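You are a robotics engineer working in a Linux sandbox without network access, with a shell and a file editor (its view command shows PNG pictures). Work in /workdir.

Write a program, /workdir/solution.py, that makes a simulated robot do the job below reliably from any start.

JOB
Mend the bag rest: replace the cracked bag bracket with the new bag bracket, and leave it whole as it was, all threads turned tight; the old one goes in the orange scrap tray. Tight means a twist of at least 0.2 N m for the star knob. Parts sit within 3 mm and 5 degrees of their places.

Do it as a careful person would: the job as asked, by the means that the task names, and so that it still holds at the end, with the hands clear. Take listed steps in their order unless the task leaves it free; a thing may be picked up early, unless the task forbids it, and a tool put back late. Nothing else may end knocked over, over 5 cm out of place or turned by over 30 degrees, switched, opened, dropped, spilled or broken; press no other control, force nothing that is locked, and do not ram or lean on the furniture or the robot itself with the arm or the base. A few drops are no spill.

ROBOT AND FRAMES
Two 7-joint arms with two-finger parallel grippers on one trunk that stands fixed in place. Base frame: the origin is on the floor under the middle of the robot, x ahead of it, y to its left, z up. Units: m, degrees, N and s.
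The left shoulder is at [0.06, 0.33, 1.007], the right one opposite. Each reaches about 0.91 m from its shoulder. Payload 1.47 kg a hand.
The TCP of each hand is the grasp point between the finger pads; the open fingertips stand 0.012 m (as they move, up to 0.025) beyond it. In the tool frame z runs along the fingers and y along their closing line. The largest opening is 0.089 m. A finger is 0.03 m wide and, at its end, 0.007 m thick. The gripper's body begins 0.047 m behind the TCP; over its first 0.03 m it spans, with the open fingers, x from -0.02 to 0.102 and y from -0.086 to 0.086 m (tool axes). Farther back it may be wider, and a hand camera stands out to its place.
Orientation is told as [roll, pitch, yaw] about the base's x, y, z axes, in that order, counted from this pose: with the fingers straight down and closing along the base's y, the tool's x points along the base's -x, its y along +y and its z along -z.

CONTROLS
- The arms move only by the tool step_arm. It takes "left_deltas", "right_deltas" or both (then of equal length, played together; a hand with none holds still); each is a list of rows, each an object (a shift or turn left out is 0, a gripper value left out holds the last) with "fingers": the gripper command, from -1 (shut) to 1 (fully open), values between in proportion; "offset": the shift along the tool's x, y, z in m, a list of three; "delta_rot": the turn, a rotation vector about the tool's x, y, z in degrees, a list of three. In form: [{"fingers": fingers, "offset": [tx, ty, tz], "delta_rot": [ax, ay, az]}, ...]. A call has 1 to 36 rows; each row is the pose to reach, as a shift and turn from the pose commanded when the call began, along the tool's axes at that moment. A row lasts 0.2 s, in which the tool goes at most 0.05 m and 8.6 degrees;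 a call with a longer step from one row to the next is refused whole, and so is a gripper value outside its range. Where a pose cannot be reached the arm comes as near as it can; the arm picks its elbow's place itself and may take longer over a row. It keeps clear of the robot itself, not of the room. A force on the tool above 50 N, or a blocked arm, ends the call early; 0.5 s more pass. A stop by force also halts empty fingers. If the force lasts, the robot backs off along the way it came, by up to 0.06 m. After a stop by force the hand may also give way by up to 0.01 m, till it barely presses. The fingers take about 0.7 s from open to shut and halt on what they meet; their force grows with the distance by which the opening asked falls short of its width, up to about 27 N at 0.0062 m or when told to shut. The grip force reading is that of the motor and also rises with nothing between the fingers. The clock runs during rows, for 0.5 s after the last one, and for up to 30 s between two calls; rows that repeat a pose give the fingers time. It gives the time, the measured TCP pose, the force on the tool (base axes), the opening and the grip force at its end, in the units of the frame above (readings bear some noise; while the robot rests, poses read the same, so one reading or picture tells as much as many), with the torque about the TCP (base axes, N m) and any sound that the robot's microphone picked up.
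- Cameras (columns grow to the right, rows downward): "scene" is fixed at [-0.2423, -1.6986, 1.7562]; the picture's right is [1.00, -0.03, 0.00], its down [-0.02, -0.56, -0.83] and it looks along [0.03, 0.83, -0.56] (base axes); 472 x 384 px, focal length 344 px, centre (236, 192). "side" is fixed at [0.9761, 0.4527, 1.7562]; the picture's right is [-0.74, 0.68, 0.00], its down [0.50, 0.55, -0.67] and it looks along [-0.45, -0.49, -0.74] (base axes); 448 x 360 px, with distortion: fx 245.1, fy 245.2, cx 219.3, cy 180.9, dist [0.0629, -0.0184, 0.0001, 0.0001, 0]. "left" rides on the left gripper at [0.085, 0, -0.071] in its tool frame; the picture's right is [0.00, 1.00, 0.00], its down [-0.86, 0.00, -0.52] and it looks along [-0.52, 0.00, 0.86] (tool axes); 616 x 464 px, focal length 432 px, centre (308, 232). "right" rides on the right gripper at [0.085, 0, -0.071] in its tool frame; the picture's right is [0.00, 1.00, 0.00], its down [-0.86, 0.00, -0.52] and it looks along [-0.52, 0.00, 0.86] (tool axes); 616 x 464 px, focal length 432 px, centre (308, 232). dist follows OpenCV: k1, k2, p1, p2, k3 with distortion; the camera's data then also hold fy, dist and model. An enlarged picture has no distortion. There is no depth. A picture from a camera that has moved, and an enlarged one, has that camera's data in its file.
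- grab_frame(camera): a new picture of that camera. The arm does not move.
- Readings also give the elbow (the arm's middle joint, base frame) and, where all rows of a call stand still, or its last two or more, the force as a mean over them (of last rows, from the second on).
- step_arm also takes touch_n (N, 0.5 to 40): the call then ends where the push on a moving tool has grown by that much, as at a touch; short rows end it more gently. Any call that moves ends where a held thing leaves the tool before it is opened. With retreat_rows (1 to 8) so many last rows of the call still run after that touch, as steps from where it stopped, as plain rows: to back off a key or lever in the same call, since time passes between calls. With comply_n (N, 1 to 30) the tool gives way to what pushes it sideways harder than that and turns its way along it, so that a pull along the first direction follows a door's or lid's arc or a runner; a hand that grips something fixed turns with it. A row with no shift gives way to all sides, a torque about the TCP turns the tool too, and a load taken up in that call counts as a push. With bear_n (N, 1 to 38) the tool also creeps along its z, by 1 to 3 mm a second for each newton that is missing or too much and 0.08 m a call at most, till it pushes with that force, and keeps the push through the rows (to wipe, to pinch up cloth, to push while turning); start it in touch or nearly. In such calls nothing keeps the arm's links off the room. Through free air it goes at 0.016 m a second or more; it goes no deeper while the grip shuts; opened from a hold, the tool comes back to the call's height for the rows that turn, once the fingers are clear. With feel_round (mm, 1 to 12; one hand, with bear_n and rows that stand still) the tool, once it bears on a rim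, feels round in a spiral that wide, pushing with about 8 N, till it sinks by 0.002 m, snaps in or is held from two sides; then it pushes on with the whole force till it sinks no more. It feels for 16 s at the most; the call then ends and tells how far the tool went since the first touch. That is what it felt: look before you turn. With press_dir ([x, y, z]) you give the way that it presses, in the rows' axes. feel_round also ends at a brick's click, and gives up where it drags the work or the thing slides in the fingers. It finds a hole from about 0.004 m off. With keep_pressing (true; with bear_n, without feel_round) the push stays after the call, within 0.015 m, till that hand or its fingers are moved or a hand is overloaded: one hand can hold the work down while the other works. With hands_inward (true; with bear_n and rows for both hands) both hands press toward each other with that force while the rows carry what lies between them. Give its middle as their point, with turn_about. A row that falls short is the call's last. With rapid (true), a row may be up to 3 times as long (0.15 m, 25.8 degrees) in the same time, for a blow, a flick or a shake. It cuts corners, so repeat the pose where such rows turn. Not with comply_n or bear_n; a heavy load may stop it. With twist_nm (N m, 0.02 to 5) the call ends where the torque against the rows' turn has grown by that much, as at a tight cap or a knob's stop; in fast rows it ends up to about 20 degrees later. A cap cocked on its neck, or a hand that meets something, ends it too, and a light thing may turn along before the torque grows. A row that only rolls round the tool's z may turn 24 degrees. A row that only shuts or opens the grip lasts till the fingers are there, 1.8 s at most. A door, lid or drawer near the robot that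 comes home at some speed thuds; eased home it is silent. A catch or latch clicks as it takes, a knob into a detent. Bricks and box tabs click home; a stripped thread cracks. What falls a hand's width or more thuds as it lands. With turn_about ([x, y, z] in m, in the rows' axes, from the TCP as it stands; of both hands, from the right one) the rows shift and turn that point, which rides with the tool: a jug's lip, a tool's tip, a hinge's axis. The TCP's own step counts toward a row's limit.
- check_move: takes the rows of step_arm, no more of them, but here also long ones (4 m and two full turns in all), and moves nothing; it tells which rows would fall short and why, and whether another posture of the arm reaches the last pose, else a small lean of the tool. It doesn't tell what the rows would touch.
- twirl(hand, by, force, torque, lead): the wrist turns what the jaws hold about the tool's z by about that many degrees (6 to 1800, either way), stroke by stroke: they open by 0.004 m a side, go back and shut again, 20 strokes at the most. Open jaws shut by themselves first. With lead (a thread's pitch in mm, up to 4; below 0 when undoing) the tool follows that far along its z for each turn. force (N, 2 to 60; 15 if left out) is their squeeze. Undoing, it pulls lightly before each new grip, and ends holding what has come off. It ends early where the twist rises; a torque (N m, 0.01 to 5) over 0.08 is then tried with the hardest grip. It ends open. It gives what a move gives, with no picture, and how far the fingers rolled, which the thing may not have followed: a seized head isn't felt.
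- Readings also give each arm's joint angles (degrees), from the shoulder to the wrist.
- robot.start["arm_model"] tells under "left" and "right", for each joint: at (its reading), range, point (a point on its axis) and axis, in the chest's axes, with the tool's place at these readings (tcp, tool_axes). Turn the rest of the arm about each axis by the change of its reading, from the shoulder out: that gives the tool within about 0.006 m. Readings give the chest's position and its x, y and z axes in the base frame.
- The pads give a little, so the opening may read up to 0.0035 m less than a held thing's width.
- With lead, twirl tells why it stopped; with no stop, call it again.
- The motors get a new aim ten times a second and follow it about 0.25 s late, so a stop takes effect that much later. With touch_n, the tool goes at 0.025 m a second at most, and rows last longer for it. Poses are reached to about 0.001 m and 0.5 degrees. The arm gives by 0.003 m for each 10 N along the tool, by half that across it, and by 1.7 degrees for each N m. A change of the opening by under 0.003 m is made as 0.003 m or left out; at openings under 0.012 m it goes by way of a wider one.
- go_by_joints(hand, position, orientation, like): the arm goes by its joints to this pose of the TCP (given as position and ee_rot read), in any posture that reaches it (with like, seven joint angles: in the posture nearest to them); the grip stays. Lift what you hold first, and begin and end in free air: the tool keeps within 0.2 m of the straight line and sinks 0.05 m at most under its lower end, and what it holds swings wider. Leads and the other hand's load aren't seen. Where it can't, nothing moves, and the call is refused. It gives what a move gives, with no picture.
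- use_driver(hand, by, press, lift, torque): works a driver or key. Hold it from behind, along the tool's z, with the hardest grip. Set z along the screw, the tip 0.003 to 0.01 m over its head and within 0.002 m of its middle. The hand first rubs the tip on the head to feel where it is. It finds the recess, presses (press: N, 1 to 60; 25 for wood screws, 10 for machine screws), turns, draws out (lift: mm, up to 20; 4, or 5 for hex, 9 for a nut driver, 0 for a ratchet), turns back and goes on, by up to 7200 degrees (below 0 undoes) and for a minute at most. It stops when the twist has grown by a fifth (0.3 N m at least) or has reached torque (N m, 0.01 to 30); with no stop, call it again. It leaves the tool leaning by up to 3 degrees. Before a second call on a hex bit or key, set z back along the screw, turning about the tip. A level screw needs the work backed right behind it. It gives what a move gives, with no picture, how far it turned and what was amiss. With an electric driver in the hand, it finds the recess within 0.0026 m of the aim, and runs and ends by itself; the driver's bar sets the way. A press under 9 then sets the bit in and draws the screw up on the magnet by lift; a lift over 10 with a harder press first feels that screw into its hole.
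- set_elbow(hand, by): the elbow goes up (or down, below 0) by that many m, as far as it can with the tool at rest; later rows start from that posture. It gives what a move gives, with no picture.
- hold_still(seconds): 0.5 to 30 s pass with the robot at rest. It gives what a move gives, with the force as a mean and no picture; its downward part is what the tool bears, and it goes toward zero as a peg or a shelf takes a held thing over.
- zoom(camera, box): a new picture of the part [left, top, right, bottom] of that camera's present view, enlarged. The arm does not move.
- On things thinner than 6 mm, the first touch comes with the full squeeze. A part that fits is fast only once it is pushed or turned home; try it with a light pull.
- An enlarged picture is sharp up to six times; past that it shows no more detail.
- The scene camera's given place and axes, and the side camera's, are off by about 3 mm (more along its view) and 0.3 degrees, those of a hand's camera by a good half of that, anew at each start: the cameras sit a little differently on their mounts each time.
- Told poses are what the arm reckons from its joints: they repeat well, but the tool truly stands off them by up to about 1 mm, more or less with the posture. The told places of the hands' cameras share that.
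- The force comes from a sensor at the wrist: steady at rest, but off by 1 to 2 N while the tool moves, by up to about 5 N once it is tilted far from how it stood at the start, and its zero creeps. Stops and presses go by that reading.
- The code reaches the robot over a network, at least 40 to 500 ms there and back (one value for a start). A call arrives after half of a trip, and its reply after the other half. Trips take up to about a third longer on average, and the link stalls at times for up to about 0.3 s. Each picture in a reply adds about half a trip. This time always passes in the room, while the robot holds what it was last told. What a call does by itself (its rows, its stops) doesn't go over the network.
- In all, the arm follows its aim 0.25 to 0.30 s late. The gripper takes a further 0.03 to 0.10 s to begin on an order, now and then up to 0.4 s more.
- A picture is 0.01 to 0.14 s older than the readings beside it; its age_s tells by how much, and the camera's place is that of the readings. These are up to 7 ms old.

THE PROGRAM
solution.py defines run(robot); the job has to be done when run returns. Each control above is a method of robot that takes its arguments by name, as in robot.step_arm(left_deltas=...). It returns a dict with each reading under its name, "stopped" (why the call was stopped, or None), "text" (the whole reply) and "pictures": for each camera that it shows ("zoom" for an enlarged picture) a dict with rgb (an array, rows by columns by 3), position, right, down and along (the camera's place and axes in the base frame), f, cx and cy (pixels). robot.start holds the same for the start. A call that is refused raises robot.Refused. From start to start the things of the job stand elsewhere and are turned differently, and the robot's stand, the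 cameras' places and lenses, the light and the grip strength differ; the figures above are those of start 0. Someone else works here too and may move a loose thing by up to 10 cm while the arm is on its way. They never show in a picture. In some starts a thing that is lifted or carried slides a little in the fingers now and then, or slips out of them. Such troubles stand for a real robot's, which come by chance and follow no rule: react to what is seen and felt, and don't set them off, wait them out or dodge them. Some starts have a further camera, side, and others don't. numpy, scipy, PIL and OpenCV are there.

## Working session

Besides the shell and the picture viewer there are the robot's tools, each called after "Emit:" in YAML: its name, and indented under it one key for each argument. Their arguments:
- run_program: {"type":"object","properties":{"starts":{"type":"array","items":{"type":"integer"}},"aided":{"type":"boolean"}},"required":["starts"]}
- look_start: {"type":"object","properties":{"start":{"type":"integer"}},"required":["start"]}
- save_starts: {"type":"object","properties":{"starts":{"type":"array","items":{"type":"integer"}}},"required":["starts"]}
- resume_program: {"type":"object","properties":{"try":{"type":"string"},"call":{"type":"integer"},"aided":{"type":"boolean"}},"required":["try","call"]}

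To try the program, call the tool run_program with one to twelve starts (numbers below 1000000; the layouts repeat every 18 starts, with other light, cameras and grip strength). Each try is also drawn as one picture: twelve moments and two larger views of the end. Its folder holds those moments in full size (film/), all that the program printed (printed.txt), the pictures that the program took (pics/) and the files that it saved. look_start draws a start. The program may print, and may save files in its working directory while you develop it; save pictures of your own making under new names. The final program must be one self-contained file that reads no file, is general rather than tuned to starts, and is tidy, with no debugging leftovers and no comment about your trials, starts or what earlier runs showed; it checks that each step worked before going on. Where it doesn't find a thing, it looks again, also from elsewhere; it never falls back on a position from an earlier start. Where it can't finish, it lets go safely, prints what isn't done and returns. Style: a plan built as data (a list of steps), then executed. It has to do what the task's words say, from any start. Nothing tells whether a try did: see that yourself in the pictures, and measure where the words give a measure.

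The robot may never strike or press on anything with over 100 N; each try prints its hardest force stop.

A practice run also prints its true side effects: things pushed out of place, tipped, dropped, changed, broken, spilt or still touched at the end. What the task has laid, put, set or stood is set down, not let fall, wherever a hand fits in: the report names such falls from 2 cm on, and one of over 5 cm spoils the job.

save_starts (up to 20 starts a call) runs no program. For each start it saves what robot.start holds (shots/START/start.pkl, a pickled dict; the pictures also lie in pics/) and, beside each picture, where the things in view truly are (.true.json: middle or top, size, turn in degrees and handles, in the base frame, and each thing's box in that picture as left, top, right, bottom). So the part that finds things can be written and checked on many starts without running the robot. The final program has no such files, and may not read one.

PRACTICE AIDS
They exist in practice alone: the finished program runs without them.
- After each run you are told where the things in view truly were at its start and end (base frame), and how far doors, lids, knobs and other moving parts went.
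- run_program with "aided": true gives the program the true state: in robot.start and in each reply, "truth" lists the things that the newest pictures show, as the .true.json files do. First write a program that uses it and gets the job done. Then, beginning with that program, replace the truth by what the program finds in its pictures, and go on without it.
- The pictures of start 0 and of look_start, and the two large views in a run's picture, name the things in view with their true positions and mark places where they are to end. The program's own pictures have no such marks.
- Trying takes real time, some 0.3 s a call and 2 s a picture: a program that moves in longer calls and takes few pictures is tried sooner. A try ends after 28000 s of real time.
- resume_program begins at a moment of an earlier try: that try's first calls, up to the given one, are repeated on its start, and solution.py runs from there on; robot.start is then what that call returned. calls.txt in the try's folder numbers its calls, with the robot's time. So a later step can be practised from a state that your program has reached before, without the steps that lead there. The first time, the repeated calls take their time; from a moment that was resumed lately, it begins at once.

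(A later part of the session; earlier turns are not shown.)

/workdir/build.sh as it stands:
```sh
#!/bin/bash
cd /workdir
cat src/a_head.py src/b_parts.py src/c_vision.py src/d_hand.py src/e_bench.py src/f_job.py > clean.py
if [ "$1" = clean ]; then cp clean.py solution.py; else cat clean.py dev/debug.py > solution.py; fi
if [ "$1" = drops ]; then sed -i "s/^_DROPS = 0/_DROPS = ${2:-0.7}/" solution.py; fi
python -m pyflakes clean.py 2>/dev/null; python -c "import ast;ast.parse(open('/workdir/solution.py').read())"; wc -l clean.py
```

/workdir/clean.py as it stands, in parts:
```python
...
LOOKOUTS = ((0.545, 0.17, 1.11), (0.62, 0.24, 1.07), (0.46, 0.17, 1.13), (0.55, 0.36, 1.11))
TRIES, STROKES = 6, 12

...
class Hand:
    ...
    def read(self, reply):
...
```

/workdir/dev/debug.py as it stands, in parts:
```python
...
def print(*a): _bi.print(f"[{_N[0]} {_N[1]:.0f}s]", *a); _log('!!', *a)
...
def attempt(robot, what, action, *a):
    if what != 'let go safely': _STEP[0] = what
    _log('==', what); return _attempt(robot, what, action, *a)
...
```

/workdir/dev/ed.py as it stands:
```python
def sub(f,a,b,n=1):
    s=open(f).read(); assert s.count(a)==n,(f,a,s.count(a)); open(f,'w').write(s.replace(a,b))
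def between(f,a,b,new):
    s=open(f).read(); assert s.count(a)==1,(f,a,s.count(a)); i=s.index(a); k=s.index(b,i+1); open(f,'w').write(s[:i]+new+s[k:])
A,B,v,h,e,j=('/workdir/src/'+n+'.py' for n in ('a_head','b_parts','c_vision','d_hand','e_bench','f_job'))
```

```bash
cd /workdir && sed -n 1,380p src/f_job.py
```

```text
# ---------------------------------------------------------------- the job

class Job:
    """What is known of the bench, and the actions that the plan is made of."""

    def __init__(self, robot):
        self.robot = robot
        self.hands = [Hand(robot, "left"), Hand(robot, "right")]
        self.middle = np.mean([hand.pose[1, 3] for hand in self.hands])
        self.things = {thing.name: thing for thing in (
            Thing("first knob", KNOB, frame((-STUD_PITCH / 2, 0, KNOB_SEAT)), fitted=True),
            Thing("second knob", KNOB, frame((STUD_PITCH / 2, 0, KNOB_SEAT)), fitted=True),
            Thing("clamp plate", PLATE, frame((0, 0, PLATE_SEAT)), fitted=True),
            Thing("cracked bracket", BRACKET, frame((0, 0, BRACKET_SEAT)), fitted=True, cracked=True),
            Thing("new bracket", BRACKET, frame((0, 0, BRACKET_SEAT))),
            Thing("scrap tray", TRAY))}
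        self.tray = self.things["scrap tray"]
        self.knobs = [thing for thing in self.things.values() if thing.part is KNOB]
        self.rest = self.bench = self.fitter = None
        self.views = [(hand, hand.view(robot.start["pictures"][hand.side])) for hand in self.hands]

    # Going about

    def travel(self, hand, goal, width=None):
        """Go to a pose low over the bench, but clear of all that stands on it."""
        for other in self.hands:
            if self.bench is not None and (other is not hand or hand.wrist_flipped()):
                self.withdraw(other)
        self.cross(hand, goal, width)

    def cross(self, hand, goal, width=None):
        hand.raise_elbow()
        way = [hand.aim] + [hand.within_reach(pose) for pose in hand.way(hand.aim, goal, 0.025)]
        if self.bench is not None:
            points = np.concatenate([hand_points(hand.width), hand_points(width or hand.width)])
            if hand.load is not None:
                points = np.concatenate([points, placed(hand.held, hand.load.part.points)])
            heights = self.bench.heights(hand.load, grow=0.015)
            lifts = [max(0, 0.014 - self.bench.clearance(heights, placed(pose, points))) for pose in way]
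            lifts = ndimage.maximum_filter1d(lifts, 3)
            way = [hand.within_reach(raised(pose, lift)) for pose, lift in zip(way, lifts)]
        corners = [hand.aim, way[0], *way, way[-1], goal]
        hand.follow([pose for pair in zip(corners, corners[1:]) for pose in hand.way(*pair, 0.035)], width)

    def withdraw(self, hand):
        if apart(hand.pose, hand.home) > 0.02:
            self.cross(hand, hand.home)

    def release(self, hand):
        """Let go and draw back far enough to see what was held."""
        hand.open_to(hand.width + 0.011)
        clear, back = (hand.within_reach(hand.aim @ frame((0, 0, -way)), 0) for way in (0.022, 0.075))
        hand.follow(hand.way(hand.aim, clear, 0.012) + hand.way(clear, back, 0.025))

    # Finding things

    def lookouts(self):
        """Views of the whole bench from one place after another, each with its hand."""
        for (x, y, z), hand in itertools.product(LOOKOUTS, self.hands):
            over = frame((x, self.middle + hand.sign * y, z)) @ FINGERS_DOWN
            if not 0 < hand.roll_at(over) < ROLL_RANGE[1]:
                over = hand.upright(over[:3, 3], 5)
            self.travel(hand, hand.within_reach(over, 0.02), FULL_OPEN)
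            yield hand, hand.look()

    def look_round(self, place):
        """Views of a place from four sides."""
        hand = min(self.hands, key=lambda hand: np.linalg.norm(hand.shoulder - place) + 0.15 * (hand.rest is None))
        for roll in (30, 130, 230, 330):
            over = hand.upright((*place[:2], self.bench.top + 0.22), roll) @ frame((0.04, 0, 0))
            self.travel(hand, hand.within_reach(over, 0.015), FULL_OPEN)
            yield hand.look()

    def others(self, thing):
        return [t for t in self.things.values() if t is not thing and t.pose is not None and not t.lost]

    def sight(self, thing, view):
        """The pose of a thing that stands upright on the bench, if this view shows it."""
        part, top, others = thing.part, self.rest[2, 3], self.others(thing)
        if part is KNOB:
            poses = [pose for pose in upright_knobs(view, top) if apart(pose, thing.pose) < 0.35
                     and all(apart(pose, other.pose) > 0.015 for other in others)]
            return min(poses, key=lambda pose: apart(pose, thing.pose), default=None)

        def is_it(pose, match, share):
            mixed_up = part is BRACKET and shows_crack(view, pose) == (not thing.cracked)
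            return match > 0.5 and share > 0.5 and not mixed_up

        if thing.pose is not None:
            guess = frame((*thing.pose[:2, 3], top), heading(thing.pose))
            fit = fit_edges([view], part.edges, guess, (0.004, 0.004, 0, 0, 0, 3))
            if fit[1] > 0.52 and is_it(*fit):
                return fit[0]
        step = part.width / 6
        places = self.rest[:3, 3] + grid(np.arange(-0.2, 0.25, step), np.arange(-0.55, 0.55, step), [0])
        mask = may_show(view, part)
        if part is BRACKET and not thing.cracked:
            mask &= ndimage.binary_dilation(~bare_bench(view, self.rest), iterations=3)
        places = places[view.under(mask, places + (0, 0, part.middle_height)) > 0]
        for pose, other in [(self.rest, REST_FOOT)] + [(t.pose, t.part) for t in others] * (part is not TRAY):
            places = places[~covers(other, pose, places)]
        if thing.pose is not None:
            places = places[np.linalg.norm(places[:, :2] - thing.pose[:2, 3], axis=1) < 0.22]
        poses = np.repeat([frame(yaw=yaw) for yaw in search_yaws(part)], len(places), 0)
        poses[:, :3, 3] = np.tile(places, (len(search_yaws(part)), 1))
        fits = search_edges([view], part, poses, (step, 0.7 * step, 0, 0, 0, 3), 6)
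        return next((pose for k, (pose, *quality) in enumerate(fits) if is_it(pose, *quality)
                     and not any(covers(part, better, pose[:3, 3]) for better, *_ in fits[:k])), None)

    def sight_fallen(self, thing, near, views):
        """The pose of a thing that may lie any way near a place, if these views show it."""
        part, bench, step = thing.part, self.bench, thing.part.width / 6
        heights = bench.heights(thing, clutter=False, studs=False)
        places = grid(*[np.arange(-0.14, 0.14, step)] * 2, [0])
        places = places[np.linalg.norm(places, axis=1) < 0.14] + (*near[:2], bench.top)
        places = places[places[:, 0] > bench.front + 0.01]
        for twin in (other for other in self.others(thing) if other.part is part):
            places = places[np.linalg.norm(places[:, :2] - twin.pose[:2, 3], axis=1) > 0.75 * part.width]
        middles = places + np.outer(heights[bench.index(places)] + part.middle_height, (0, 0, 1))
        masks, poses = [may_show(view, part) for view in views], []
        places = places[sum(view.under(mask, middles) * 1 for view, mask in zip(views, masks)) > 1]
        for lying, perched in zip(*(bench.resting_poses(part, places, ground)
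                                    for ground in (heights, bench.heights(thing, grow=0.01, clutter=False)))):
            perched = perched[perched[:, 2, 3] > np.maximum(lying[:, 2, 3], bench.top + 0.04) + 0.004]
            poses.append(np.float32(plausible(views, masks, part, np.concatenate([lying, perched]))))
        poses = np.concatenate(poses)
        for pose, match, share in search_edges(views, part, poses, (step, step, step, 12, 4, 3), 14):
            if match > part.sure_match and share > 0.5 and bench.clearance(heights, middle(part, pose)[None]) > -0.002:
                return right_way_up(views, part, pose)
        return None

    def sightings(self, thing, view):
        """One try after another to see a thing, first near its last place, then from afar."""
        def search_round(place):
            return self.sight_fallen(thing, place, list(self.look_round(place)))

        if view is not None:
            yield self.sight(thing, view)
        if thing is not self.tray:
            yield search_round(thing.pose[:3, 3])
        searched = [thing.pose[:3, 3]]
        for _, view in self.lookouts():
            if thing.part is not KNOB:
                yield self.sight(thing, view)
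                continue
            for twin in (other for other in self.others(thing) if other.part is KNOB):
                view.hide_part(KNOB, twin.pose)
            for place in knob_patches(view, self.bench.top):
                if self.bench.was_bare(place) and np.linalg.norm(searched - place, axis=1).min() > 0.08:
                    searched.append(place)
                    yield search_round(place)

    def find(self, thing, view=None):
        """Bring up to date where a thing is, and whether it stands on the bench or on the studs."""
        thing.lost = True
        pose = next((pose for pose in self.sightings(thing, view) if pose is not None), None)
        if pose is None:
            raise Mishap(f"the {thing.name} is not to be seen")
        pose = max((pose @ frame(yaw=turn) for turn in thing.part.turns), key=lambda p: p[:3, 0] @ thing.pose[:3, 0])
        level = frame((*pose[:2, 3], self.bench.top), heading(pose))
        thing.fitted = thing.seat is not None and self.is_seated(thing, pose)
        if thing.fitted:
            pose = self.rest @ thing.seat
        elif thing is self.tray or tilt(pose) < 12 and apart(pose, level) < 0.003 and not self.over_tray(pose):
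            pose = level
        thing.pose, thing.askew, thing.lost = pose, not thing.fitted and pose is not level, False

    def over_tray(self, pose):
        return covers(TRAY, self.tray.pose, pose[:3, 3])

    def is_seated(self, thing, pose):
        off = inverse(self.rest @ thing.seat) @ pose
        if thing.part is KNOB:
            return np.hypot(*off[:2, 3]) < 0.004 and abs(off[2, 3]) < THREAD_LENGTH + 0.003 and tilt(off) < 15
        return apart(off, np.eye(4)) < 0.004 and abs(off[2, 0]) < 0.05 and abs(wrapped(heading(off), 180)) < 4

    def known(self, name):
        """The thing of that name, looked for first if it was lost."""
        if self.things[name].lost:
            self.find(self.things[name])
        return self.things[name]

    def survey(self):
        """Find the rest, the tray and the new bracket, and map the bench."""
        loose = [thing for thing in self.things.values() if not thing.fitted]
        tried = 0
        for hand in self.hands:
            hand.move(hand.home, 0.035)
        for hand, view in self.lookouts():
            self.views.append((hand, view))
            if self.rest is None:
                self.set_rest(sight_rest(view))
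            if self.rest is not None:
                for (_, view), thing in itertools.product(self.views[2 + tried:], loose):
                    if thing.pose is None:
                        thing.pose = self.sight(thing, view)
                tried = len(self.views) - 2
                if tried > 1 and all(thing.pose is not None for thing in loose):
                    return self.map_bench()
        raise Mishap("the rest, the tray or the new bracket is not to be seen")

    def set_rest(self, rest):
        self.rest = rest
        for thing in self.things.values():
            if thing.fitted and rest is not None:
                thing.pose = rest @ thing.seat

    def map_bench(self):
        self.bench = Bench(self.rest, list(self.things.values()), [view for _, view in self.views])

    # Measuring the rest

    def measure_rest(self):
        """Each hand that can work at the rest learns where the studs are and how its camera sits."""
        def slack(hand):
            return min(hand.slack(knob.pose @ grip_pose(KNOB)) for knob in self.knobs)

        other, self.fitter = sorted(self.hands, key=slack)
        sightings = self.sight_knobs(self.fitter)
        self.calibrate(self.fitter, sightings, 0.005)
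        self.rest = self.fitter.rest = raised(self.fitter.rest, self.knob_excess(self.knobs[0]))
        self.calibrate(self.fitter, sightings, 0.0003)
        self.set_rest(self.fitter.rest)
        if slack(other) > -0.055:
            self.calibrate(other, self.sight_knobs(other), 0.0007)
        for thing in self.things.values():
            if not thing.fitted:
                self.refine_survey(thing)
        self.map_bench()

    def refine_survey(self, thing):
        fits, guess = [], frame((*thing.pose[:2, 3], self.rest[2, 3]), heading(thing.pose))
        for hand, view in self.views[2:]:
            view.correct(hand.camera_error)
            fits.append(fit_edges([view], thing.part.edges, guess, (0.004, 0.004, 0, 0, 0, 2)))
        thing.pose = max(fits, key=lambda fit: merit(*fit[1:]))[0]

    def sight_knobs(self, hand):
        """The pixels of the knobs' holes, seen with the wrist rolled to four sides."""
        over = hand.within_reach(hand.upright(placed(self.rest, (0, 0, 0.148)), 45), 0.015)
        self.travel(hand, over, FULL_OPEN)
        sightings, rests = [], [self.rest]
        for turn in range(4):
            if turn:
                hand.roll(90 * hand.sign)
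            view = hand.look()
            rests.append(sight_rest(view))
            for pose, knob in itertools.product(upright_knobs(view, self.rest[2, 3] + KNOB_SEAT), self.knobs):
                if apart(pose, self.rest @ knob.seat) < 0.015:
                    sightings.append((view, knob, view.project(placed(pose, (0, 0, KNOB.height)))))
        if len(sightings) < 5:
            self.set_rest(max((rest for rest in rests if rest is not None), key=lambda rest: rest is not self.rest))
            raise Mishap(f"the {hand.side} camera does not show the knobs where they were thought to be")
        return sightings

    def calibrate(self, hand, sightings, height_doubt):
        spread = np.array([0.02, 0.02, height_doubt, 5] + [0.002] * 3 + [0.2] * 3)

        def unpack(units):
            values = units * spread
            return self.rest @ frame(values[:3], values[3]), values[4:]

        def misfit(units):
            (rest, error), misses = unpack(units), []
            for view, knob, pixel in sightings:
                view.correct(error)
                misses.append(view.project(placed(rest @ knob.seat, (0, 0, KNOB.height))) - pixel)
            return np.append(np.ravel(misses) / 0.7, units)

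        fit = least_squares(misfit, np.zeros(10), loss="soft_l1")
        if np.median(abs(fit.fun[:-10])) > 3:
            raise Mishap(f"the {hand.side} camera's views of the knobs disagree")
        hand.rest, hand.camera_error = unpack(fit.x)

    def knob_excess(self, knob):
        """By how much a knob's top stands above its place when seated, felt with the shut fingers."""
        hand = self.fitter
        top = placed(hand.rest @ knob.seat, (0, 0, KNOB.height + fingertip(0)))
        on_top = hand.upright(top, np.clip(hand.roll_at(hand.pose), *ROLL_RANGE))
        self.travel(hand, raised(on_top, 0.014), 0.0)
        if not hand.feel(raised(on_top, -0.010), 0.0015):
            raise Mishap(f"the {knob.name} is not to be felt")
        excess = hand.pose[2, 3] - top[2]
        hand.move(raised(on_top, 0.014))
        return excess

    # Choosing grips

    def strain(self, hand, tool, rise, heights, width):
        """The cost of working at a tool pose: infinite out of reach, high close to other things."""
        slack = min(hand.slack(tool), hand.slack(raised(tool, rise)))
        if slack < 0.003 or not ROLL_RANGE[0] - 5 < hand.roll_at(tool) < ROLL_RANGE[1] + 3:
            return np.inf
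        overlap = -self.bench.clearance(heights, placed(tool, hand_points(width)))
        return 100 * max(0, 0.025 - slack) + 300 * max(0, overlap)

    def goals(self, thing, place, hand):
        """The poses in which a hand may leave a thing at a place, and how far above it comes in."""
        if place == "studs":
            return [hand.rest @ thing.seat], STUD_TOP + 0.008 - thing.seat[2, 3]
        if place == "tray":
            return [self.tray.pose @ frame((x, 0, TRAY_FLOOR)) for x in (0, -0.006, 0.006)], TRAY.height + 0.012
        return self.bench.free_spots(thing, hand if thing.part is BRACKET else self.fitter), 0.02

    def best_goal(self, hand, thing, held, place, goals, rise, heights, roll):
        """Of the goals and the part's like turns, the pose that a grip reaches best, with its cost."""
        best, stance = (np.inf, None), slant(thing.part, held, 0 if place == "tray" else MAX_LEAN)
        width = gripped_width(thing.part, held) + 2 * FINGER_ROOM
        for (rank, goal), turn in itertools.product(enumerate(goals), thing.part.turns):
            if 0.1 * rank < best[0]:
                pose = goal @ frame(yaw=turn) @ stance
                tool = pose @ inverse(held)
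                cost = self.strain(hand, tool, rise, heights, width) + 0.1 * rank + abs(hand.roll_at(tool) - roll) / 400
                cost += 0.5 * (place == "studs" and thing.part is PLATE and turn != 0)
                best = min(best, (cost, pose), key=lambda option: option[0])
        return best

    def pose_for(self, hand, thing):
        return hand.rest @ thing.seat if thing.fitted else thing.pose

    def choose_grip(self, thing, place):
        """The hand and grip that serve both to take a thing and to leave it at a place, if any do."""
        part, best = thing.part, (np.inf, None)
        heights, lift = self.bench.heights(thing, grow=0.005), self.bench.lift(thing, thing.pose)
        goal_heights = self.bench.heights(thing, self.tray, grow=0.005) if place == "tray" else heights
        may_lean = place == "bench" and not thing.fitted
        grips = askew_grips(part, thing.pose) if thing.askew else level_grips(part, may_lean)
        grips = sorted(grips, key=lambda option: option[0])
        for hand in self.hands:
            if hand.rest is None and (thing.fitted or place == "studs"):
                continue
            goals, rise = self.goals(thing, place, hand)
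            for cost, grip in grips:
                cost += 0.3 * (hand is not self.fitter)
                tool, held = self.pose_for(hand, thing) @ grip, inverse(grip)
                if cost < best[0]:
                    cost += 2 * sum(apart(tool, b) < 0.015 and abs(tool[:3, 1] @ b[:3, 1]) > 0.94 for b in thing.balks)
                    cost += abs(hand.roll_at(tool) - 180) / 400 + self.strain(
                        hand, tool, lift, heights, gripped_width(part, held) + 2 * FINGER_ROOM)
                if cost < best[0]:
                    cost += self.best_goal(hand, thing, held, place, goals, rise, goal_heights, hand.roll_at(tool))[0]
                    best = min(best, (cost, (hand, grip)), key=lambda option: option[0])
        return best[1]

    # Taking and leaving

    def holder(self, thing):
        return next((hand for hand in self.hands if hand.load is thing), None)

    def pick_up(self, thing, place):
        """Take a thing with a grip that will serve at a place. Returns the hand that has it."""
        if self.holder(thing):
            return self.holder(thing)
        if len(thing.balks) >= (2 if thing.askew else 1) and not thing.fitted and not self.over_tray(thing.pose):
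            self.drag_clear(thing)
        for _ in range(2 * TRIES):
            choice = None if thing.askew and place == "studs" else self.choose_grip(thing, place)
            if choice is None and place != "bench" and not thing.fitted:
                self.set_down(self.pick_up(thing, "bench"))
                continue
            if choice is None:
                raise Mishap(f"the {thing.name} is out of reach")
            hand, grip = choice
            pose, opening = self.pose_for(hand, thing), gripped_width(thing.part, inverse(grip)) + 2 * FINGER_ROOM
            hover = hand.within_reach(pose @ grip @ frame((0, 0, -0.05 - 0.18 * thing.part.length)), 0.008)
            self.travel(hand, hover, opening)
            if not thing.fitted and not thing.askew:
                self.find(thing, hand.look())
            step = change(pose, self.pose_for(hand, thing))
            if np.linalg.norm(step[:3]) < 0.008 and np.linalg.norm(step[3:]) < (30 if thing.part is KNOB else 5):
                if apart(hand.pose, hover) > 0.01:
                    self.travel(hand, hover, opening)
                self.close_on(hand, thing, grip)
                self.lift_off(hand)
                return hand
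        raise Mishap(f"the {thing.name} does not stay in one place")

    def drag_clear(self, thing):
        """Slide a thing into the open, with the shut fingers bearing on its top."""
        shift, heights = self.bench.way_out(thing), self.bench.heights(thing, grow=0.005)
```

```bash
cd /workdir && sed -n 381,720p src/f_job.py
```

```text
        centre, points = middle(thing.part, thing.pose), placed(thing.pose, thing.part.points)
        top = (*centre[:2], points[np.hypot(*(points - centre)[:, :2].T) < 0.015, 2].max() + fingertip(0))
        options = [(hand, hand.upright(top, roll)) for hand in self.hands for roll in span(*ROLL_RANGE, 15)]
        costs = [sum(self.strain(hand, frame(way) @ tool, 0.04, heights, 0) for way in (STILL, shift))
                 for hand, tool in options]
        if shift.any() and min(costs) < np.inf:
            hand, tool = options[np.argmin(costs)]
            self.travel(hand, raised(tool, 0.02), 0.0)
            thing.lost = True
            if hand.feel(raised(tool, -0.005)):
                hand.follow(hand.way(hand.aim, frame(shift) @ hand.aim, 0.004), bear_n=6)
            hand.move(hand.within_reach(raised(hand.pose, 0.03)))
            self.find(thing)

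    def close_on(self, hand, thing, grip):
        """Bring the open fingers down round a thing and shut them on it."""
        pose, thing.lost = self.pose_for(hand, thing), True
        tool = pose @ grip
        for goal in (hand.within_reach(tool @ frame((0, 0, -thing.part.height - 0.002))), tool):
            if hand.feel(goal, 0.004, 4):
                thing.balks += (tool,)
                raise Mishap(f"the fingers met something on their way round the {thing.name}")
            hand.settle(goal)
        force = hand.force
        hand.play([(STILL, STILL, 0.0)])
        if not hand.grips(thing.part, inverse(grip)):
            raise Mishap(f"the fingers shut to {hand.width:.3f} m, not on the {thing.name}")
        push = (hand.force - force) * (1, 1, 0)
        if np.linalg.norm(push) > 4:
            hand.move(frame(push * SIDE_GIVE) @ hand.pose)
        hand.load, hand.held, thing.lost, thing.balks = thing, inverse(hand.pose) @ pose, False, ()
        hand.held[1, 3] = inverse(grip)[1, 3]

    def lift_off(self, hand):
        """Draw the load straight up, clear of the studs or whatever else is round it."""
        thing = hand.load
        height = hand.load_height() + self.bench.lift(thing, hand.pose @ hand.held)
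        for _ in range(4):
            before = hand.force
            goal = raised(hand.pose, height - hand.load_height())
            if not hand.feel(goal, 0.005, 12) or apart(hand.pose, goal) < 0.003:
                thing.fitted = False
                return
            hand.move(frame((hand.force - before) * (1, 1, 0) * SIDE_GIVE - (0, 0, 0.002)) @ hand.pose)
        raise Mishap(f"the {thing.name} sticks")

    def check_grip(self, hand):
        """See how the load sits in the fingers now. Returns whether that could be told."""
        part, views, pose = hand.load.part, [hand.look()], hand.pose @ hand.held
        if part is KNOB:
            seen, match, _ = fit_edges(views, KNOB.hole, pose, (0.0025, 0.0025, 0, 0, 0, 0))
            good = match > 0.5 and apart(seen, pose) < 0.003
        else:
            fits = [fit_edges(views, part.edges, pose, np.multiply((0.003, 0.0006, 0.002, 0, 2, 0.4), wide))
                    for wide in (1, (3, 1, 3, 1, 3, 1))]
            seen, match, _ = fits[int(merit(*fits[1][1:]) > merit(*fits[0][1:]) + 0.02)]
            good = match > 0.45
        if good:
            hand.held = inverse(hand.pose) @ seen
        return good

    def load_goal(self, hand, place):
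        """The pose in which the load is best left at a place, if any, and how far above it comes in."""
        thing = hand.load
        goals, rise = self.goals(thing, place, hand)
        heights = self.bench.heights(thing, self.tray if place == "tray" else None, grow=0.005)
        return self.best_goal(hand, thing, hand.held, place, goals, rise, heights, hand.roll_at(hand.pose))[1], rise

    def carry(self, hand, place):
        """Bring the load over a place. Returns the pose in which it is to be left."""
        goal, rise = self.load_goal(hand, place)
        if goal is None:
            raise Mishap(f"this grip does not bring the {hand.load.name} to the {place}")
        self.travel(hand, hand.tool_for(raised(goal, rise)))
        return goal

    def lower(self, hand, goal):
        """Lower the load till it is borne. Returns how far above the goal it stands then."""
        if not hand.feel(hand.tool_for(raised(goal, -0.03))):
            hand.move(hand.tool_for(raised(goal, 0.02)))
            raise Mishap(f"nothing bears the {hand.load.name}")
        if hand.load_height() - goal[2, 3] > 0.003 and hand.load.part is not KNOB:
            self.check_grip(hand)
        return hand.load_height() - goal[2, 3]

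    def leave(self, hand, goal):
        """Let go of the load and see that it stays as it was put."""
        thing = hand.load
        thing.pose, thing.askew = goal, False
        self.release(hand)
        seen, match, _ = fit_edges([hand.look()], thing.part.edges, goal, (0.003, 0.003, 0, 0, 0, 2))
        if match < 0.42 or tilt(goal) > 1 or thing.fitted and apart(seen, goal) > 0.004:
            self.find(thing)
        elif not thing.fitted:
            thing.pose = seen

    def set_down(self, hand):
        """Stand the load on a free spot of the bench."""
        thing = hand.load
        goal = self.carry(hand, "bench")
        if thing.part is not KNOB and self.check_grip(hand):
            hand.move(hand.tool_for(raised(goal, 0.015)))
        if self.lower(hand, goal) > 0.012:
            self.bench.ground[self.bench.index(placed(goal, thing.part.points))] = 0.05
            hand.move(hand.tool_for(raised(goal, 0.04)))
            raise Mishap(f"something is in the way of the {thing.name}")
        self.leave(hand, goal)

    def slip_on(self, hand):
        """Slide the load down the studs as far as it goes without being turned."""
        thing = hand.load
        goal = self.carry(hand, "studs")
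        over = raised(goal, STUD_TOP + 0.003 - thing.seat[2, 3])
        for earlier_tries, radius in enumerate((3, 4.5, 6)):
            sure = self.check_grip(hand)
            if earlier_tries and not sure:
                break
            hand.settle(hand.tool_for(over))
            gap = self.lower(hand, raised(goal, thing.undone))
            if gap > 0.003 or not sure:
                hand.feel_for_holes(radius)
                gap = hand.load_height() - goal[2, 3] - thing.undone
            if abs(gap) < 0.003:
                thing.fitted, thing.pose = True, goal
                return
            hand.feel(raised(hand.pose, over[2, 3] + 0.004 - hand.load_height()), 0.004, 15)
        raise Mishap(f"the {thing.name} does not go onto the studs in this grip")

    # Threads

    def knob_grip(self, knob):
        """Where the TCP grips a knob on its stud."""
        return placed(raised(self.fitter.rest @ knob.seat, knob.undone), grip_pose(KNOB)[:3, 3])

    def come_to_knob(self, knob, direction):
        """Put the open fingers round a knob on its stud, wound back for a stroke."""
        hand = self.fitter
        tool = hand.upright(self.knob_grip(knob), ROLL_RANGE[0 if direction * hand.sign > 0 else 1])
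        self.travel(hand, hand.within_reach(raised(tool, 0.025)), KNOB.width + 2 * FINGER_ROOM)
        hand.move(raised(tool, KNOB.height))
        if hand.feel(tool, 0.004, 4):
            knob.lost = True
            raise Mishap(f"the fingers met something on their way round the {knob.name}")
        hand.settle(tool)

    def stroke(self, knob, direction, **options):
        """Shut on the knob and turn it anticlockwise (1) or clockwise (-1). Returns whether that ended early."""
        hand, angle = self.fitter, direction * np.ptp(ROLL_RANGE)
        before = hand.roll_at(hand.pose)
        stopped = hand.roll(angle, THREAD_LEAD * angle / 360, 0.0, **options)
        if not hand.grips(KNOB):
            knob.lost = True
            raise Mishap(f"the fingers are not on the {knob.name}")
        turns = direction * abs(hand.roll_at(hand.pose) - before) / 360
        knob.undone = np.clip(knob.undone + THREAD_LEAD * turns, 0, THREAD_LENGTH)
        return stopped

    def wind_back(self, knob, direction):
        """Open, come back onto the stud's axis, and roll to where a stroke begins."""
        hand = self.fitter
        angle = hand.sign * (ROLL_RANGE[0 if direction * hand.sign > 0 else 1] - hand.roll_at(hand.pose))
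        if hand.roll(angle, 0, KNOB.width + 0.010, self.knob_grip(knob)):
            raise Mishap("the hand was stopped while winding back")

    @staticmethod
    def comes_free(hand):
        """Whether the knob in the fingers follows a light pull."""
        start, before = hand.pose, hand.force
        hand.feel(raised(start, 0.005), 0.0015, 5)
        free = hand.pose[2, 3] - start[2, 3] > 0.0035 and before[2] - hand.force[2] < 3.5
        if not free:
            hand.move(start)
        return free

    def unscrew(self, knob):
        hand = self.fitter
        self.come_to_knob(knob, 1)
        for _ in range(STROKES):
            self.stroke(knob, 1)
            if knob.undone > THREAD_LENGTH - 0.8 * THREAD_LEAD and self.comes_free(hand):
                hand.load, hand.held = knob, inverse(grip_pose(KNOB))
                return self.lift_off(hand)
            self.wind_back(knob, 1)
        raise Mishap(f"the {knob.name} does not come off")

    def screw_down(self, knob):
        """Run a knob down its thread and tighten it."""
        hand = self.fitter
        self.come_to_knob(knob, -1)
        for _ in range(STROKES):
            stopped = self.stroke(knob, -1, twist_nm=0.12)
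            self.wind_back(knob, -1)
            if stopped:
                break
        twist = self.tighten(hand)
        self.release(hand)
        if twist < TIGHT + 0.03:
            raise Mishap(f"the {knob.name} takes a twist of only {twist:.2f} N m")

    @staticmethod
    def tighten(hand):
        """Turn in small steps till the wrist feels the twist aimed at. Returns the most it felt."""
        zero, twists = hand.twist, [0.0]
        hand.play([(STILL, STILL, 0.0)])
        while len(twists) < 32 and np.mean(twists[-2:]) < TIGHT_AIM:
            hand.roll(-2.5)
            twists.append(hand.twist - zero)
        return np.convolve(twists, (0.5, 0.5), "valid").max()

    # The plan's steps

    def take_off(self, name):
        """Take a part off the rest and stand it on the bench."""
        thing = self.known(name)
        if thing.fitted and thing.part is KNOB:
            self.unscrew(thing)
        for _ in range(TRIES):
            if not (thing.fitted or thing.askew or self.holder(thing)):
                return
            self.set_down(self.pick_up(thing, "bench"))
        raise Mishap(f"the {thing.name} does not stand on the bench")

    def lies_in_tray(self, thing):
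        points = placed(thing.pose, thing.part.points * (0.94, 0.8, 1))
        return (covers(TRAY, self.tray.pose, points).all() and abs(thing.pose[2, 0]) < 0.1
                and points[:, 2].min() < self.bench.top + TRAY_FLOOR + 0.006)

    def scrap(self, name):
        """Lay a part in the tray."""
        tray, thing = self.known(self.tray.name), self.known(name)
        if self.lies_in_tray(thing) and not self.holder(thing):
            return
        hand = self.pick_up(thing, "tray")
        goal = self.carry(hand, "tray")
        self.check_grip(hand)
        view, tray.lost = hand.look(), True
        view.hide_part(thing.part, hand.pose @ hand.held)
        seen, match, share = fit_edges([view], TRAY.edges, tray.pose, (0.001, 0.003, 0, 0, 0, 1.5))
        if match < 0.45 or share < 0.1 or apart(seen, tray.pose) > 0.005:
            raise Mishap("the tray is not where it was")
        goal, tray.pose = seen @ inverse(tray.pose) @ goal, seen
        hand.move(hand.tool_for(raised(goal, TRAY.height + 0.004)))
        if self.lower(hand, goal) > 0.006:
            hand.move(hand.tool_for(raised(goal, TRAY.height + 0.015)))
            raise Mishap(f"the {thing.name} stops short of the tray's floor")
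        tray.lost = False
        self.leave(hand, goal)
        if not self.lies_in_tray(thing):
            raise Mishap(f"the {thing.name} does not lie in the tray")

    def fit(self, name):
        """Put the bracket or the plate over the studs."""
        thing = self.known(name)
        if not thing.fitted:
            hand = self.pick_up(thing, "studs")
            self.slip_on(hand)
            self.leave(hand, thing.pose)
        if not thing.fitted:
            raise Mishap(f"the {thing.name} is not on its seat")

    def screw_on(self, name):
        """Put a knob on its stud, turn it tight and feel that it is seated."""
        knob = self.known(name)
        if not knob.fitted:
            hand = self.pick_up(knob, "studs")
            knob.undone = THREAD_LENGTH
            self.slip_on(hand)
            self.release(hand)
        self.screw_down(knob)
        excess = self.knob_excess(knob)
        if abs(excess) > 0.002:
            raise Mishap(f"the {knob.name} is tight {excess:.4f} m above its seat")

    def put_away(self, hand):
        """Put the load down: the cracked bracket back on the studs if its grip allows, all else on the bench."""
        thing = hand.load
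        goal = self.load_goal(hand, "studs")[0] if thing.cracked and hand.rest is not None else None
        if goal is None or tilt(goal) > 1:
            return self.set_down(hand)
        self.slip_on(hand)
        self.leave(hand, thing.pose)

    def recover(self):
        """Put down safely whatever is held, and draw the hands up."""
        for hand in self.hands:
            hand.read(self.robot.hold_still(seconds=0.5))
            if hand.load is not None and not hand.load.fitted:
                self.put_away(hand)
            elif self.bench is not None and hand.pose[2, 3] < self.bench.top + 0.13:
                hand.open_to(max(hand.width + 0.010, 0.036))
                hand.feel(hand.within_reach(raised(hand.pose, 0.04)), 0.005, 10)

    def clear_hands(self):
        """Withdraw both hands; a load that can be brought nowhere is let down where it is."""
        for hand in self.hands:
            thing = hand.load
            if thing is not None and hand.feel(raised(hand.pose, self.bench.top - 0.01 - hand.load_height()), 0.004):
                thing.pose, thing.lost = hand.pose @ hand.held, True
                self.release(hand)
            self.withdraw(hand)


PLAN = [
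    ("find the rest, the tray and the new bracket", Job.survey),
    ("measure the rest", Job.measure_rest),
    ("unscrew the first knob", Job.take_off, "first knob"),
    ("unscrew the second knob", Job.take_off, "second knob"),
    ("lift off the clamp plate", Job.take_off, "clamp plate"),
    ("lay the cracked bracket in the scrap tray", Job.scrap, "cracked bracket"),
    ("fit the new bracket", Job.fit, "new bracket"),
    ("put the clamp plate back", Job.fit, "clamp plate"),
    ("screw the first knob tight", Job.screw_on, "first knob"),
    ("screw the second knob tight", Job.screw_on, "second knob"),
]


def attempt(robot, what, action, *arguments):
    """Whether an action ran through; if not, says why."""
    try:
        action(*arguments)
        return True
    except (Mishap, robot.Refused) as mishap:
        print(f"Trouble ({what}): {mishap}")
        return False


def run(robot):
    job = Job(robot)
    for number, (what, action, *arguments) in enumerate(PLAN):
        for _ in range(TRIES):
            if attempt(robot, what, action, job, *arguments):
                break
            any(attempt(robot, "let go safely", action) for action in [job.recover] * 3 + [job.clear_hands])
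        else:
            print("Not done:", "; ".join(step[0] for step in PLAN[number:]))
            break
    else:
        print("Done: the new bracket is fitted, both knobs are tight and the cracked bracket is in the tray.")
    any(attempt(robot, "clear the hands", job.clear_hands) for _ in range(TRIES))
```

```bash
cd /workdir && python - <<'EOF'
exec(open('dev/ed.py').read())
sub(j, '''    except (Mishap, robot.Refused) as mishap:
        print(f"Trouble ({what}): {mishap}")''', '''    except Exception as trouble:    # whatever it is, the hands still have to let go safely
        print(f"Trouble ({what}): {trouble}")''')
sub(j, 'def attempt(robot, what, action, *arguments):', 'def attempt(what, action, *arguments):')
sub(j, 'attempt(robot, what, action, job, *arguments)', 'attempt(what, action, job, *arguments)')
sub(j, 'attempt(robot, "let go safely", action)', 'attempt("let go safely", action)')
sub(j, 'attempt(robot, "clear the hands", job.clear_hands)', 'attempt("clear the hands", job.clear_hands)')
sub(A, 'TRIES, STROKES = 6, 12', 'TRIES, STROKES = 8, 12')
EOF
./build.sh clean; awk 'length>120 {print FILENAME": "FNR": "length}' clean.py; grep -n "attempt" dev/debug.py; cat dev/rest_eval.py
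```

```text
1558 clean.py
116:_attempt = attempt
117:def attempt(robot, what, action, *a):
119:    _log('==', what); return _attempt(robot, what, action, *a)
import sys,time,json,glob,os
exec(open('clean.py').read())
from PIL import Image
M=np.eye(4); M[:3]=np.column_stack([(0,1,0),(-0.8572,0,-0.515),(-0.515,0,0.8572),(0.085,0,-0.071)])
def pic(f):
    d=json.load(open(f[:-3]+'json')); d['rgb']=np.array(Image.open(f).convert('RGB'))
    cam=np.eye(4); cam[:3]=np.column_stack([d[k] for k in ("right","down","along","position")])
    return View(d,cam@inverse(M),0.089,np.zeros(6))
if __name__=='__main__':
  for r in sorted(glob.glob('runs/0[23]*')):
    if int(r[5:8])<22: continue
    fs=sorted(f for f in glob.glob(r+'/pics/*.png') if '/000_' not in f)[:3]
    out=[]
    for f in fs:
        v=pic(f); p=sight_rest(v)
        out.append('      -      ' if p is None else f"{v.camera[2,3]:.2f} {1e3*(p[2,3]-0.74):4.0f} {heading(p):4.0f}")
    print(r[5:].ljust(13),' | '.join(out))
```

```bash
cd /workdir && cat dev/debug.py; ls runs | tail -20; df -h /workdir | tail -1; free -m
```

```text
# ======== development logging (not part of the final program)
import pickle as _pk, time as _time, builtins as _bi, traceback as _tb
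_LOG = open('debug.txt', 'w'); _N = [0, 0.0]; _TRUTH = {}; _META = []; _FITS = []
def _P(T): return 'None' if T is None else f"({T[0,3]:.4f},{T[1,3]:.4f},{T[2,3]:.4f} y{heading(T):.1f} t{tilt(T):.1f})"
def _log(*a): _bi.print(f"[{_N[0]} {_N[1]:.0f}s]", *a, file=_LOG, flush=True)
def print(*a): _bi.print(f"[{_N[0]} {_N[1]:.0f}s]", *a); _log('!!', *a)
_SHORT = {'new bag bracket': 'new', 'cracked bag bracket': 'old', 'clamp plate': 'plate', 'star knob': 'knob', 'orange scrap tray': 'tray'}
class _Proxy:
    def __init__(s, r): s._r = r; s.start = r.start; s.Refused = r.Refused
    def __getattr__(s, name):
        f = getattr(s._r, name)
        def call(**kw):
            _N[0] += 1
            r = f(**kw)
            _N[1] = r.get('t', _N[1])
            if name == 'grab_frame':
                t = r.get('truth')
                if t:
                    t = t['things'] if isinstance(t, dict) else t
                    _TRUTH['now'] = t
                    _log('   truth', ' '.join(f"{_SHORT[x['name']]}({x['centre'][0]:.3f},{x['centre'][1]:.3f},{x['centre'][2]-(x['size'][2]/2 if x['tilt'] < 4 else 0):.3f} y{x['yaw']:.0f} t{x['tilt']})" for x in t if x['name'] in _SHORT))
            else:
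                h = 'left' if ('left_deltas' in kw or kw.get('hand') == 'left') else 'right'
                if name == 'hold_still': h = _TRUTH.get('hand', h)
                _TRUTH['hand'] = h
                rows = kw.get(h + '_deltas', [])
                o = {k: v for k, v in kw.items() if not k.endswith('deltas') and k != 'press_dir'}
                extra = [l for l in r['text'].split('\n') if not l.startswith(('left_', 'right_', 'chest', 't:', 'truth', 'stopped', 'right joints', 'left joints'))]
                _log('     .', h[0], name[:4], len(rows), o or '', r[h + '_position'], r[h + '_ee_rot'], 'F', r[h + '_ft_force'], 'Tz', r[h + '_torque'][2], 'w', r[h + '_gripper_width'], 'g', round(r[h + '_grip_force']), 'j', ','.join(str(round(x)) for x in r[h + '_joint angles']), ('STOP ' + r['stopped'][:110]) if r['stopped'] else '', ' '.join(extra).replace('stops so far', 'ssf')[:200])
            return r
        return call
_look = Hand.look
def _look2(self):
    v = _look(self); v.n = _N[0]
    _META.append(dict(n=_N[0], side=self.side, tool=self.pose, width=self.width, err=self.camera_error, held=self.held, load=self.load and self.load.name, truth=_TRUTH.get('now'), rest=self.rest))
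    _pk.dump((_META, _FITS), open('meta.pkl', 'wb'))
    return v
Hand.look = _look2
_fit = fit_edges; _QUIET = [0]
def fit_edges(views, edges, pose, spread):
    r = _fit(views, edges, pose, spread)
    name = {id(KNOB.hole): 'HOLE', id(KNOB.edges): 'KNOB', id(PLATE.edges): 'PLATE', id(BRACKET.edges): 'BRACKET', id(TRAY.edges): 'TRAY'}[id(edges)]
    if not _QUIET[0]:
        _FITS.append((getattr(views[0], 'n', 0), name, pose, spread, r))
        d = inverse(pose) @ r[0]
        _log('   fit', name, _P(r[0]), f"m{r[1]:.2f} s{r[2]:.2f} d", np.round(d[:3, 3] * 1e3, 1), np.round(Rotation.from_matrix(d[:3, :3]).as_rotvec(degrees=True), 1))
    return r
_search = search_edges
def search_edges(views, part, poses, spread, count):
    _QUIET[0] = 1; t = _time.process_time(); r = _search(views, part, poses, spread, count); _QUIET[0] = 0
    _log('   search', len(views), len(poses), f"{_time.process_time()-t:.1f}s", [f"{_P(p)} m{m:.2f} s{s:.2f}" for p, m, s in r[:3]])
    return r
_HUNTS = []
_fallen = Job.sight_fallen
def _fallen2(self, thing, near, views):
    b = self.bench
    h = dict(name=thing.name, near=near, ns=[v.n for v in views], rest=self.rest, poses={t.name: t.pose for t in self.things.values()}, ground=b.ground, corner=b.corner, front=b.front, truth=_TRUTH.get('now'))
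    h['found'] = r = _fallen(self, thing, near, views)
    _HUNTS.append(h); _pk.dump(_HUNTS, open('hunts.pkl', 'wb'))
    return r
Job.sight_fallen = _fallen2
_DROPS = 0
_follow = Hand.follow; _DROPPED = {}; _RNG = []
def _follow2(self, poses, width=None, **o):
    if not _RNG: _RNG.append(np.random.default_rng(int(abs(self.robot.start['right_position'][0] * 1e4 + self.robot.start['left_position'][1] * 1e7))))
    if _DROPS and self.load is not None and not o and len(poses) > 6:
        key = self.load.name, _STEP[0]
        if _DROPPED.get(key, 0) < 1 and _RNG[0].random() < _DROPS * (0.6 if self.load.part is KNOB else 1):
            _DROPPED[key] = _DROPPED.get(key, 0) + 1
            k = min(len(poses) - 3, int(_RNG[0].exponential(2.0)) + 1)
            _log('INDUCED DROP', key, k, len(poses))
            self.play([(*np.split(change(self.aim, p), 2), None if i < k else self.width + 0.012) for i, p in enumerate(poses[:k + 2])])
    return _follow(self, poses, width, **o)
Hand.follow = _follow2
_STEP = ['']
def _fake_move(job, thing):
    key = thing.name, 'move'
    if _DROPS and key not in _DROPPED and not thing.fitted and not thing.askew and not thing.lost and not job.holder(thing):
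        _DROPPED[key] = 1
        if _RNG[0].random() < (0.0 if thing.part is TRAY else 0.2):
            room = job.bench.room(thing)
            for _ in range(300):
                a, r = _RNG[0].uniform(0, 6.28), _RNG[0].uniform(0.02, 0.10)
                pose = frame((r * np.cos(a), r * np.sin(a), 0)) @ thing.pose @ frame(yaw=_RNG[0].uniform(-25, 25))
                if room[job.bench.index(placed(pose, thing.part.points))].min() > 0.01:
                    _log('FAKED MOVE', thing.name, _P(thing.pose), _P(pose)); thing.pose = pose; break
_fit_step, _scrap, _screw = Job.fit, Job.scrap, Job.screw_on
def _wrap(f, tray=False):
    def g(job, name): _fake_move(job, job.tray if tray else job.things[name]); return f(job, name)
    return g
_W = {Job.fit: _wrap(Job.fit), Job.screw_on: _wrap(Job.screw_on), Job.scrap: _wrap(Job.scrap, True)}
PLAN[:] = [(w, _W.get(a, a), *r) for w, a, *r in PLAN]
_crack = shows_crack
def shows_crack(view, pose):
    r = _crack(view, pose); _log('   crack', r); return r
def _trace(name):
    f = getattr(Job, name); static = isinstance(Job.__dict__[name], staticmethod)
    def show(x):
        if isinstance(x, np.ndarray) and x.shape == (4, 4): return _P(x)
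        if isinstance(x, Thing): return x.name
        if isinstance(x, Hand): return x.side
        if isinstance(x, (float, np.floating)): return f"{x:.4f}"
        if isinstance(x, tuple): return '(' + ' '.join(map(show, x)) + ')'
        return str(x)[:30] if isinstance(x, (str, int, bool, np.bool_, type(None))) else '_'
    def g(*a, **k):
        r = f(*a, **k)
        _log(' <', name, *[show(x) for x in a[0 if static else 1:]], '->', show(r))
        if name == 'calibrate': _log('     rest', _P(a[1].rest), 'cam', np.round(a[1].camera_error * ([1e3] * 3 + [1] * 3), 2), len(a[2]))
        if name == 'map_bench': b = a[0].bench; _pk.dump((b.ground, b.heights(), b.corner, b.front), open('map.pkl', 'wb'))
        return r
    setattr(Job, name, staticmethod(g) if static else g)
for _n in ('sight', 'sight_fallen', 'drag_clear', 'leave', 'calibrate', 'knob_excess', 'choose_grip', 'pick_up', 'check_grip', 'carry', 'lower', 'set_down', 'slip_on', 'comes_free', 'unscrew', 'tighten', 'recover', 'map_bench'):
    if _n in Job.__dict__: _trace(_n)
_attempt = attempt
def attempt(robot, what, action, *a):
    if what != 'let go safely': _STEP[0] = what
    _log('==', what); return _attempt(robot, what, action, *a)
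_run = run
def run(robot):
    try: _run(_Proxy(robot))
    except Exception: print(_tb.format_exc()[-900:])
    _pk.dump((_META, _FITS), open('meta.pkl', 'wb'))
    import resource; print('cpu', round(_time.process_time()), 'rss', resource.getrusage(0).ru_maxrss >> 10)
030_start107
030_start110
030_start120
030_start121
030_start122
030_start123
030_start124
030_start125
030_start126
030_start127
031_start130
031_start131
031_start132
031_start133
031_start134
031_start135
031_start136
031_start137
031_start138
031_start139
/dev/vda        252G  3.6G   78G   5% /
               total        used        free      shared  buff/cache   available
Mem:            3984         355        3477          13         381        3629
Swap:              0           0           0
```

```bash
cd /workdir && sed -i 's/^def attempt(robot, what, action, \*a):/def attempt(what, action, *a):/; s/_attempt(robot, what, action, \*a)/_attempt(what, action, *a)/' dev/debug.py && time python dev/rest_eval.py | tail -75
```

```text
022_start36   1.18   -0   90 | 1.18    3   90 | 0.96    1   90
022_start37   1.18    5   90 | 1.18    8   90 | 0.96    5   89
022_start40   1.18    3   90 | 1.18    3   90 | 0.96    0   89
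022_start47   1.18    3   90 | 1.18    0   89 | 0.96    0   89
023_start36         -       |       -       | 1.03 -221   87
024_start40         -       |       -       |       -      
025_start54   1.18   -1   90 | 1.18    1   90 | 0.96   -2   91
025_start55   1.18   -0   89 | 1.18    2   90 | 0.96   -0   89
025_start57   1.18   -1   90 | 1.18    5   90 | 0.96    2   89
025_start60   1.18    6   90 | 1.18   -3   90 | 0.97   -0   89
025_start62   1.18    0   90 | 1.18    4   90 | 0.96    4   89
025_start63   1.18    2   90 | 1.18    1   90 | 0.96    1   89
025_start67   1.18    0   89 | 1.18    3   90 | 0.96    1   90
025_start68   1.18    2   90 | 1.18    5   90 | 0.96    4   89
026_start22   1.18    1   90 | 1.18    2   89 | 0.96    1   89
026_start33   1.18    3   89 | 1.18   -1   90 | 0.96   -0   90
026_start37   1.18    1   89 | 1.18    7   90 | 0.96    5   89
026_start43   1.18   -2   90 | 1.18    3   90 | 0.96   -1   89
026_start47   1.18    3   90 | 1.18    4   90 | 0.96    1   89
026_start55   1.18    1   90 | 1.18   -0   90 | 0.96   -1   89
026_start70   1.18    1   90 | 1.18    2   90 | 0.96    1   89
026_start71   1.18    4   90 | 1.18    0   90 | 0.96    0   89
026_start72   1.18    1   89 | 1.18    1   90 | 0.96    5   90
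026_start73   1.18   -2   89 | 1.18   -3   90 | 0.96   -1   89
027_start74   1.18    6   90 | 1.18    1   90 | 0.97   -1   89
027_start75   1.18    2   90 | 1.18    2   90 | 0.96    1   90
027_start77   1.18   -1   89 | 1.18    2   90 | 0.96    1   90
027_start81   1.18    0   90 | 1.18    1   90 | 0.96    3   90
027_start82   1.18   -2   89 | 1.18    4   90 | 0.96    4   89
027_start84   1.18   -2   90 | 1.18   -3   90 | 0.96   -2   89
028_start74   1.18    5   90 | 1.18    2   90 | 0.96    0   90
028_start75   1.18    2   90 | 1.18    4   90 | 0.96    1   89
028_start77   1.18   -3   90 | 1.18    2   90 | 0.96    1   89
028_start81   1.18    0   90 | 1.18    3   90 | 0.96    1   89
028_start82   1.18   -2   90 | 1.18    2   91 | 0.96    3   89
028_start84   1.18   -2   90 | 1.18   -5   90 | 0.96   -2   90
029_start100  1.18    1   89 | 1.18    3   90 | 0.96   -1   89
029_start101  1.18    3   90 | 1.18   -0   90 | 0.96    0   90
029_start102  1.18    4   90 | 1.18   -1   90 | 0.96   -0   89
029_start103  1.18    5   90 | 1.18    1   90 | 0.96    1   89
029_start104  1.18   -2   89 | 1.18   -1   90 | 0.96    1   90
029_start105  1.18    1   90 | 1.18    2   90 | 0.96    2   90
029_start106  1.18    3   90 | 1.18    4   90 | 0.96    2   89
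029_start107  1.18   -5   90 | 1.18    2   90 | 0.95    2   90
029_start108  1.18    1   90 | 1.18    1   90 | 0.96    0   90
029_start109  1.18    1   90 | 1.18    1   90 | 0.96    3   89
029_start110  1.18   -0   90 | 1.18    5   90 | 0.96    3   89
029_start111  1.18   -2   90 | 1.18    6   90 | 0.96    3   89
030_start107  1.18    0   90 | 1.18    2   90 | 0.96    3   90
030_start110  1.18   -0   90 | 1.18    3   90 | 0.96    3   89
030_start120  1.18    6   90 | 1.18   -3   90 | 0.96   -1   90
030_start121  1.18    4   90 | 1.18    1   90 | 0.96    2   89
030_start122  1.18   -1   90 | 1.18    4   90 | 0.96    3   90
030_start123  1.18    2   90 | 1.18    5   90 | 0.96    0   90
030_start124  1.18    5   91 | 1.18    5   90 | 0.96    2   89
030_start125  1.18    6   90 | 1.18    2   90 | 0.96    2   90
030_start126  1.18    0   89 | 1.18    4   90 | 0.96    3   90
030_start127  1.18    2   90 | 1.18    3   90 | 0.96    0   89
031_start130  1.18    3   90 | 1.18    4   90 | 0.96    3   90
031_start131  1.18    5   89 | 1.18    1   90 | 0.96    1   90
031_start132  1.18    4   90 | 1.18    3   90 | 0.96    2   89
031_start133  1.18   -4   90 | 1.18   -1   90 | 0.96   -2   90
031_start134  1.18    2   90 | 1.18    5   90 | 0.96    2   89
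031_start135        -       | 1.18    1   90 | 0.93   -1   89
031_start136  1.18   -2   90 | 1.18    5   90 | 0.96    2   90
031_start137  1.18   -3   90 | 1.18   -0   90 | 0.96   -2   89
031_start138  1.18   -5   90 | 1.18    7   90 | 0.95    4   90
031_start139  1.18    3   91 | 1.18   -3   90 | 0.96   -2   90
real	0m30.740s
user	0m29.633s
sys	0m1.126s
```

```bash
cd /workdir && cmp clean.py solution.py && md5sum solution.py && mkdir -p dev/src_032 && cp src/*.py dev/src_032/ && cp clean.py dev/clean_032.py
```

```text
cb5007fb92dfa4d41d90f0ea482f7df7  solution.py
```

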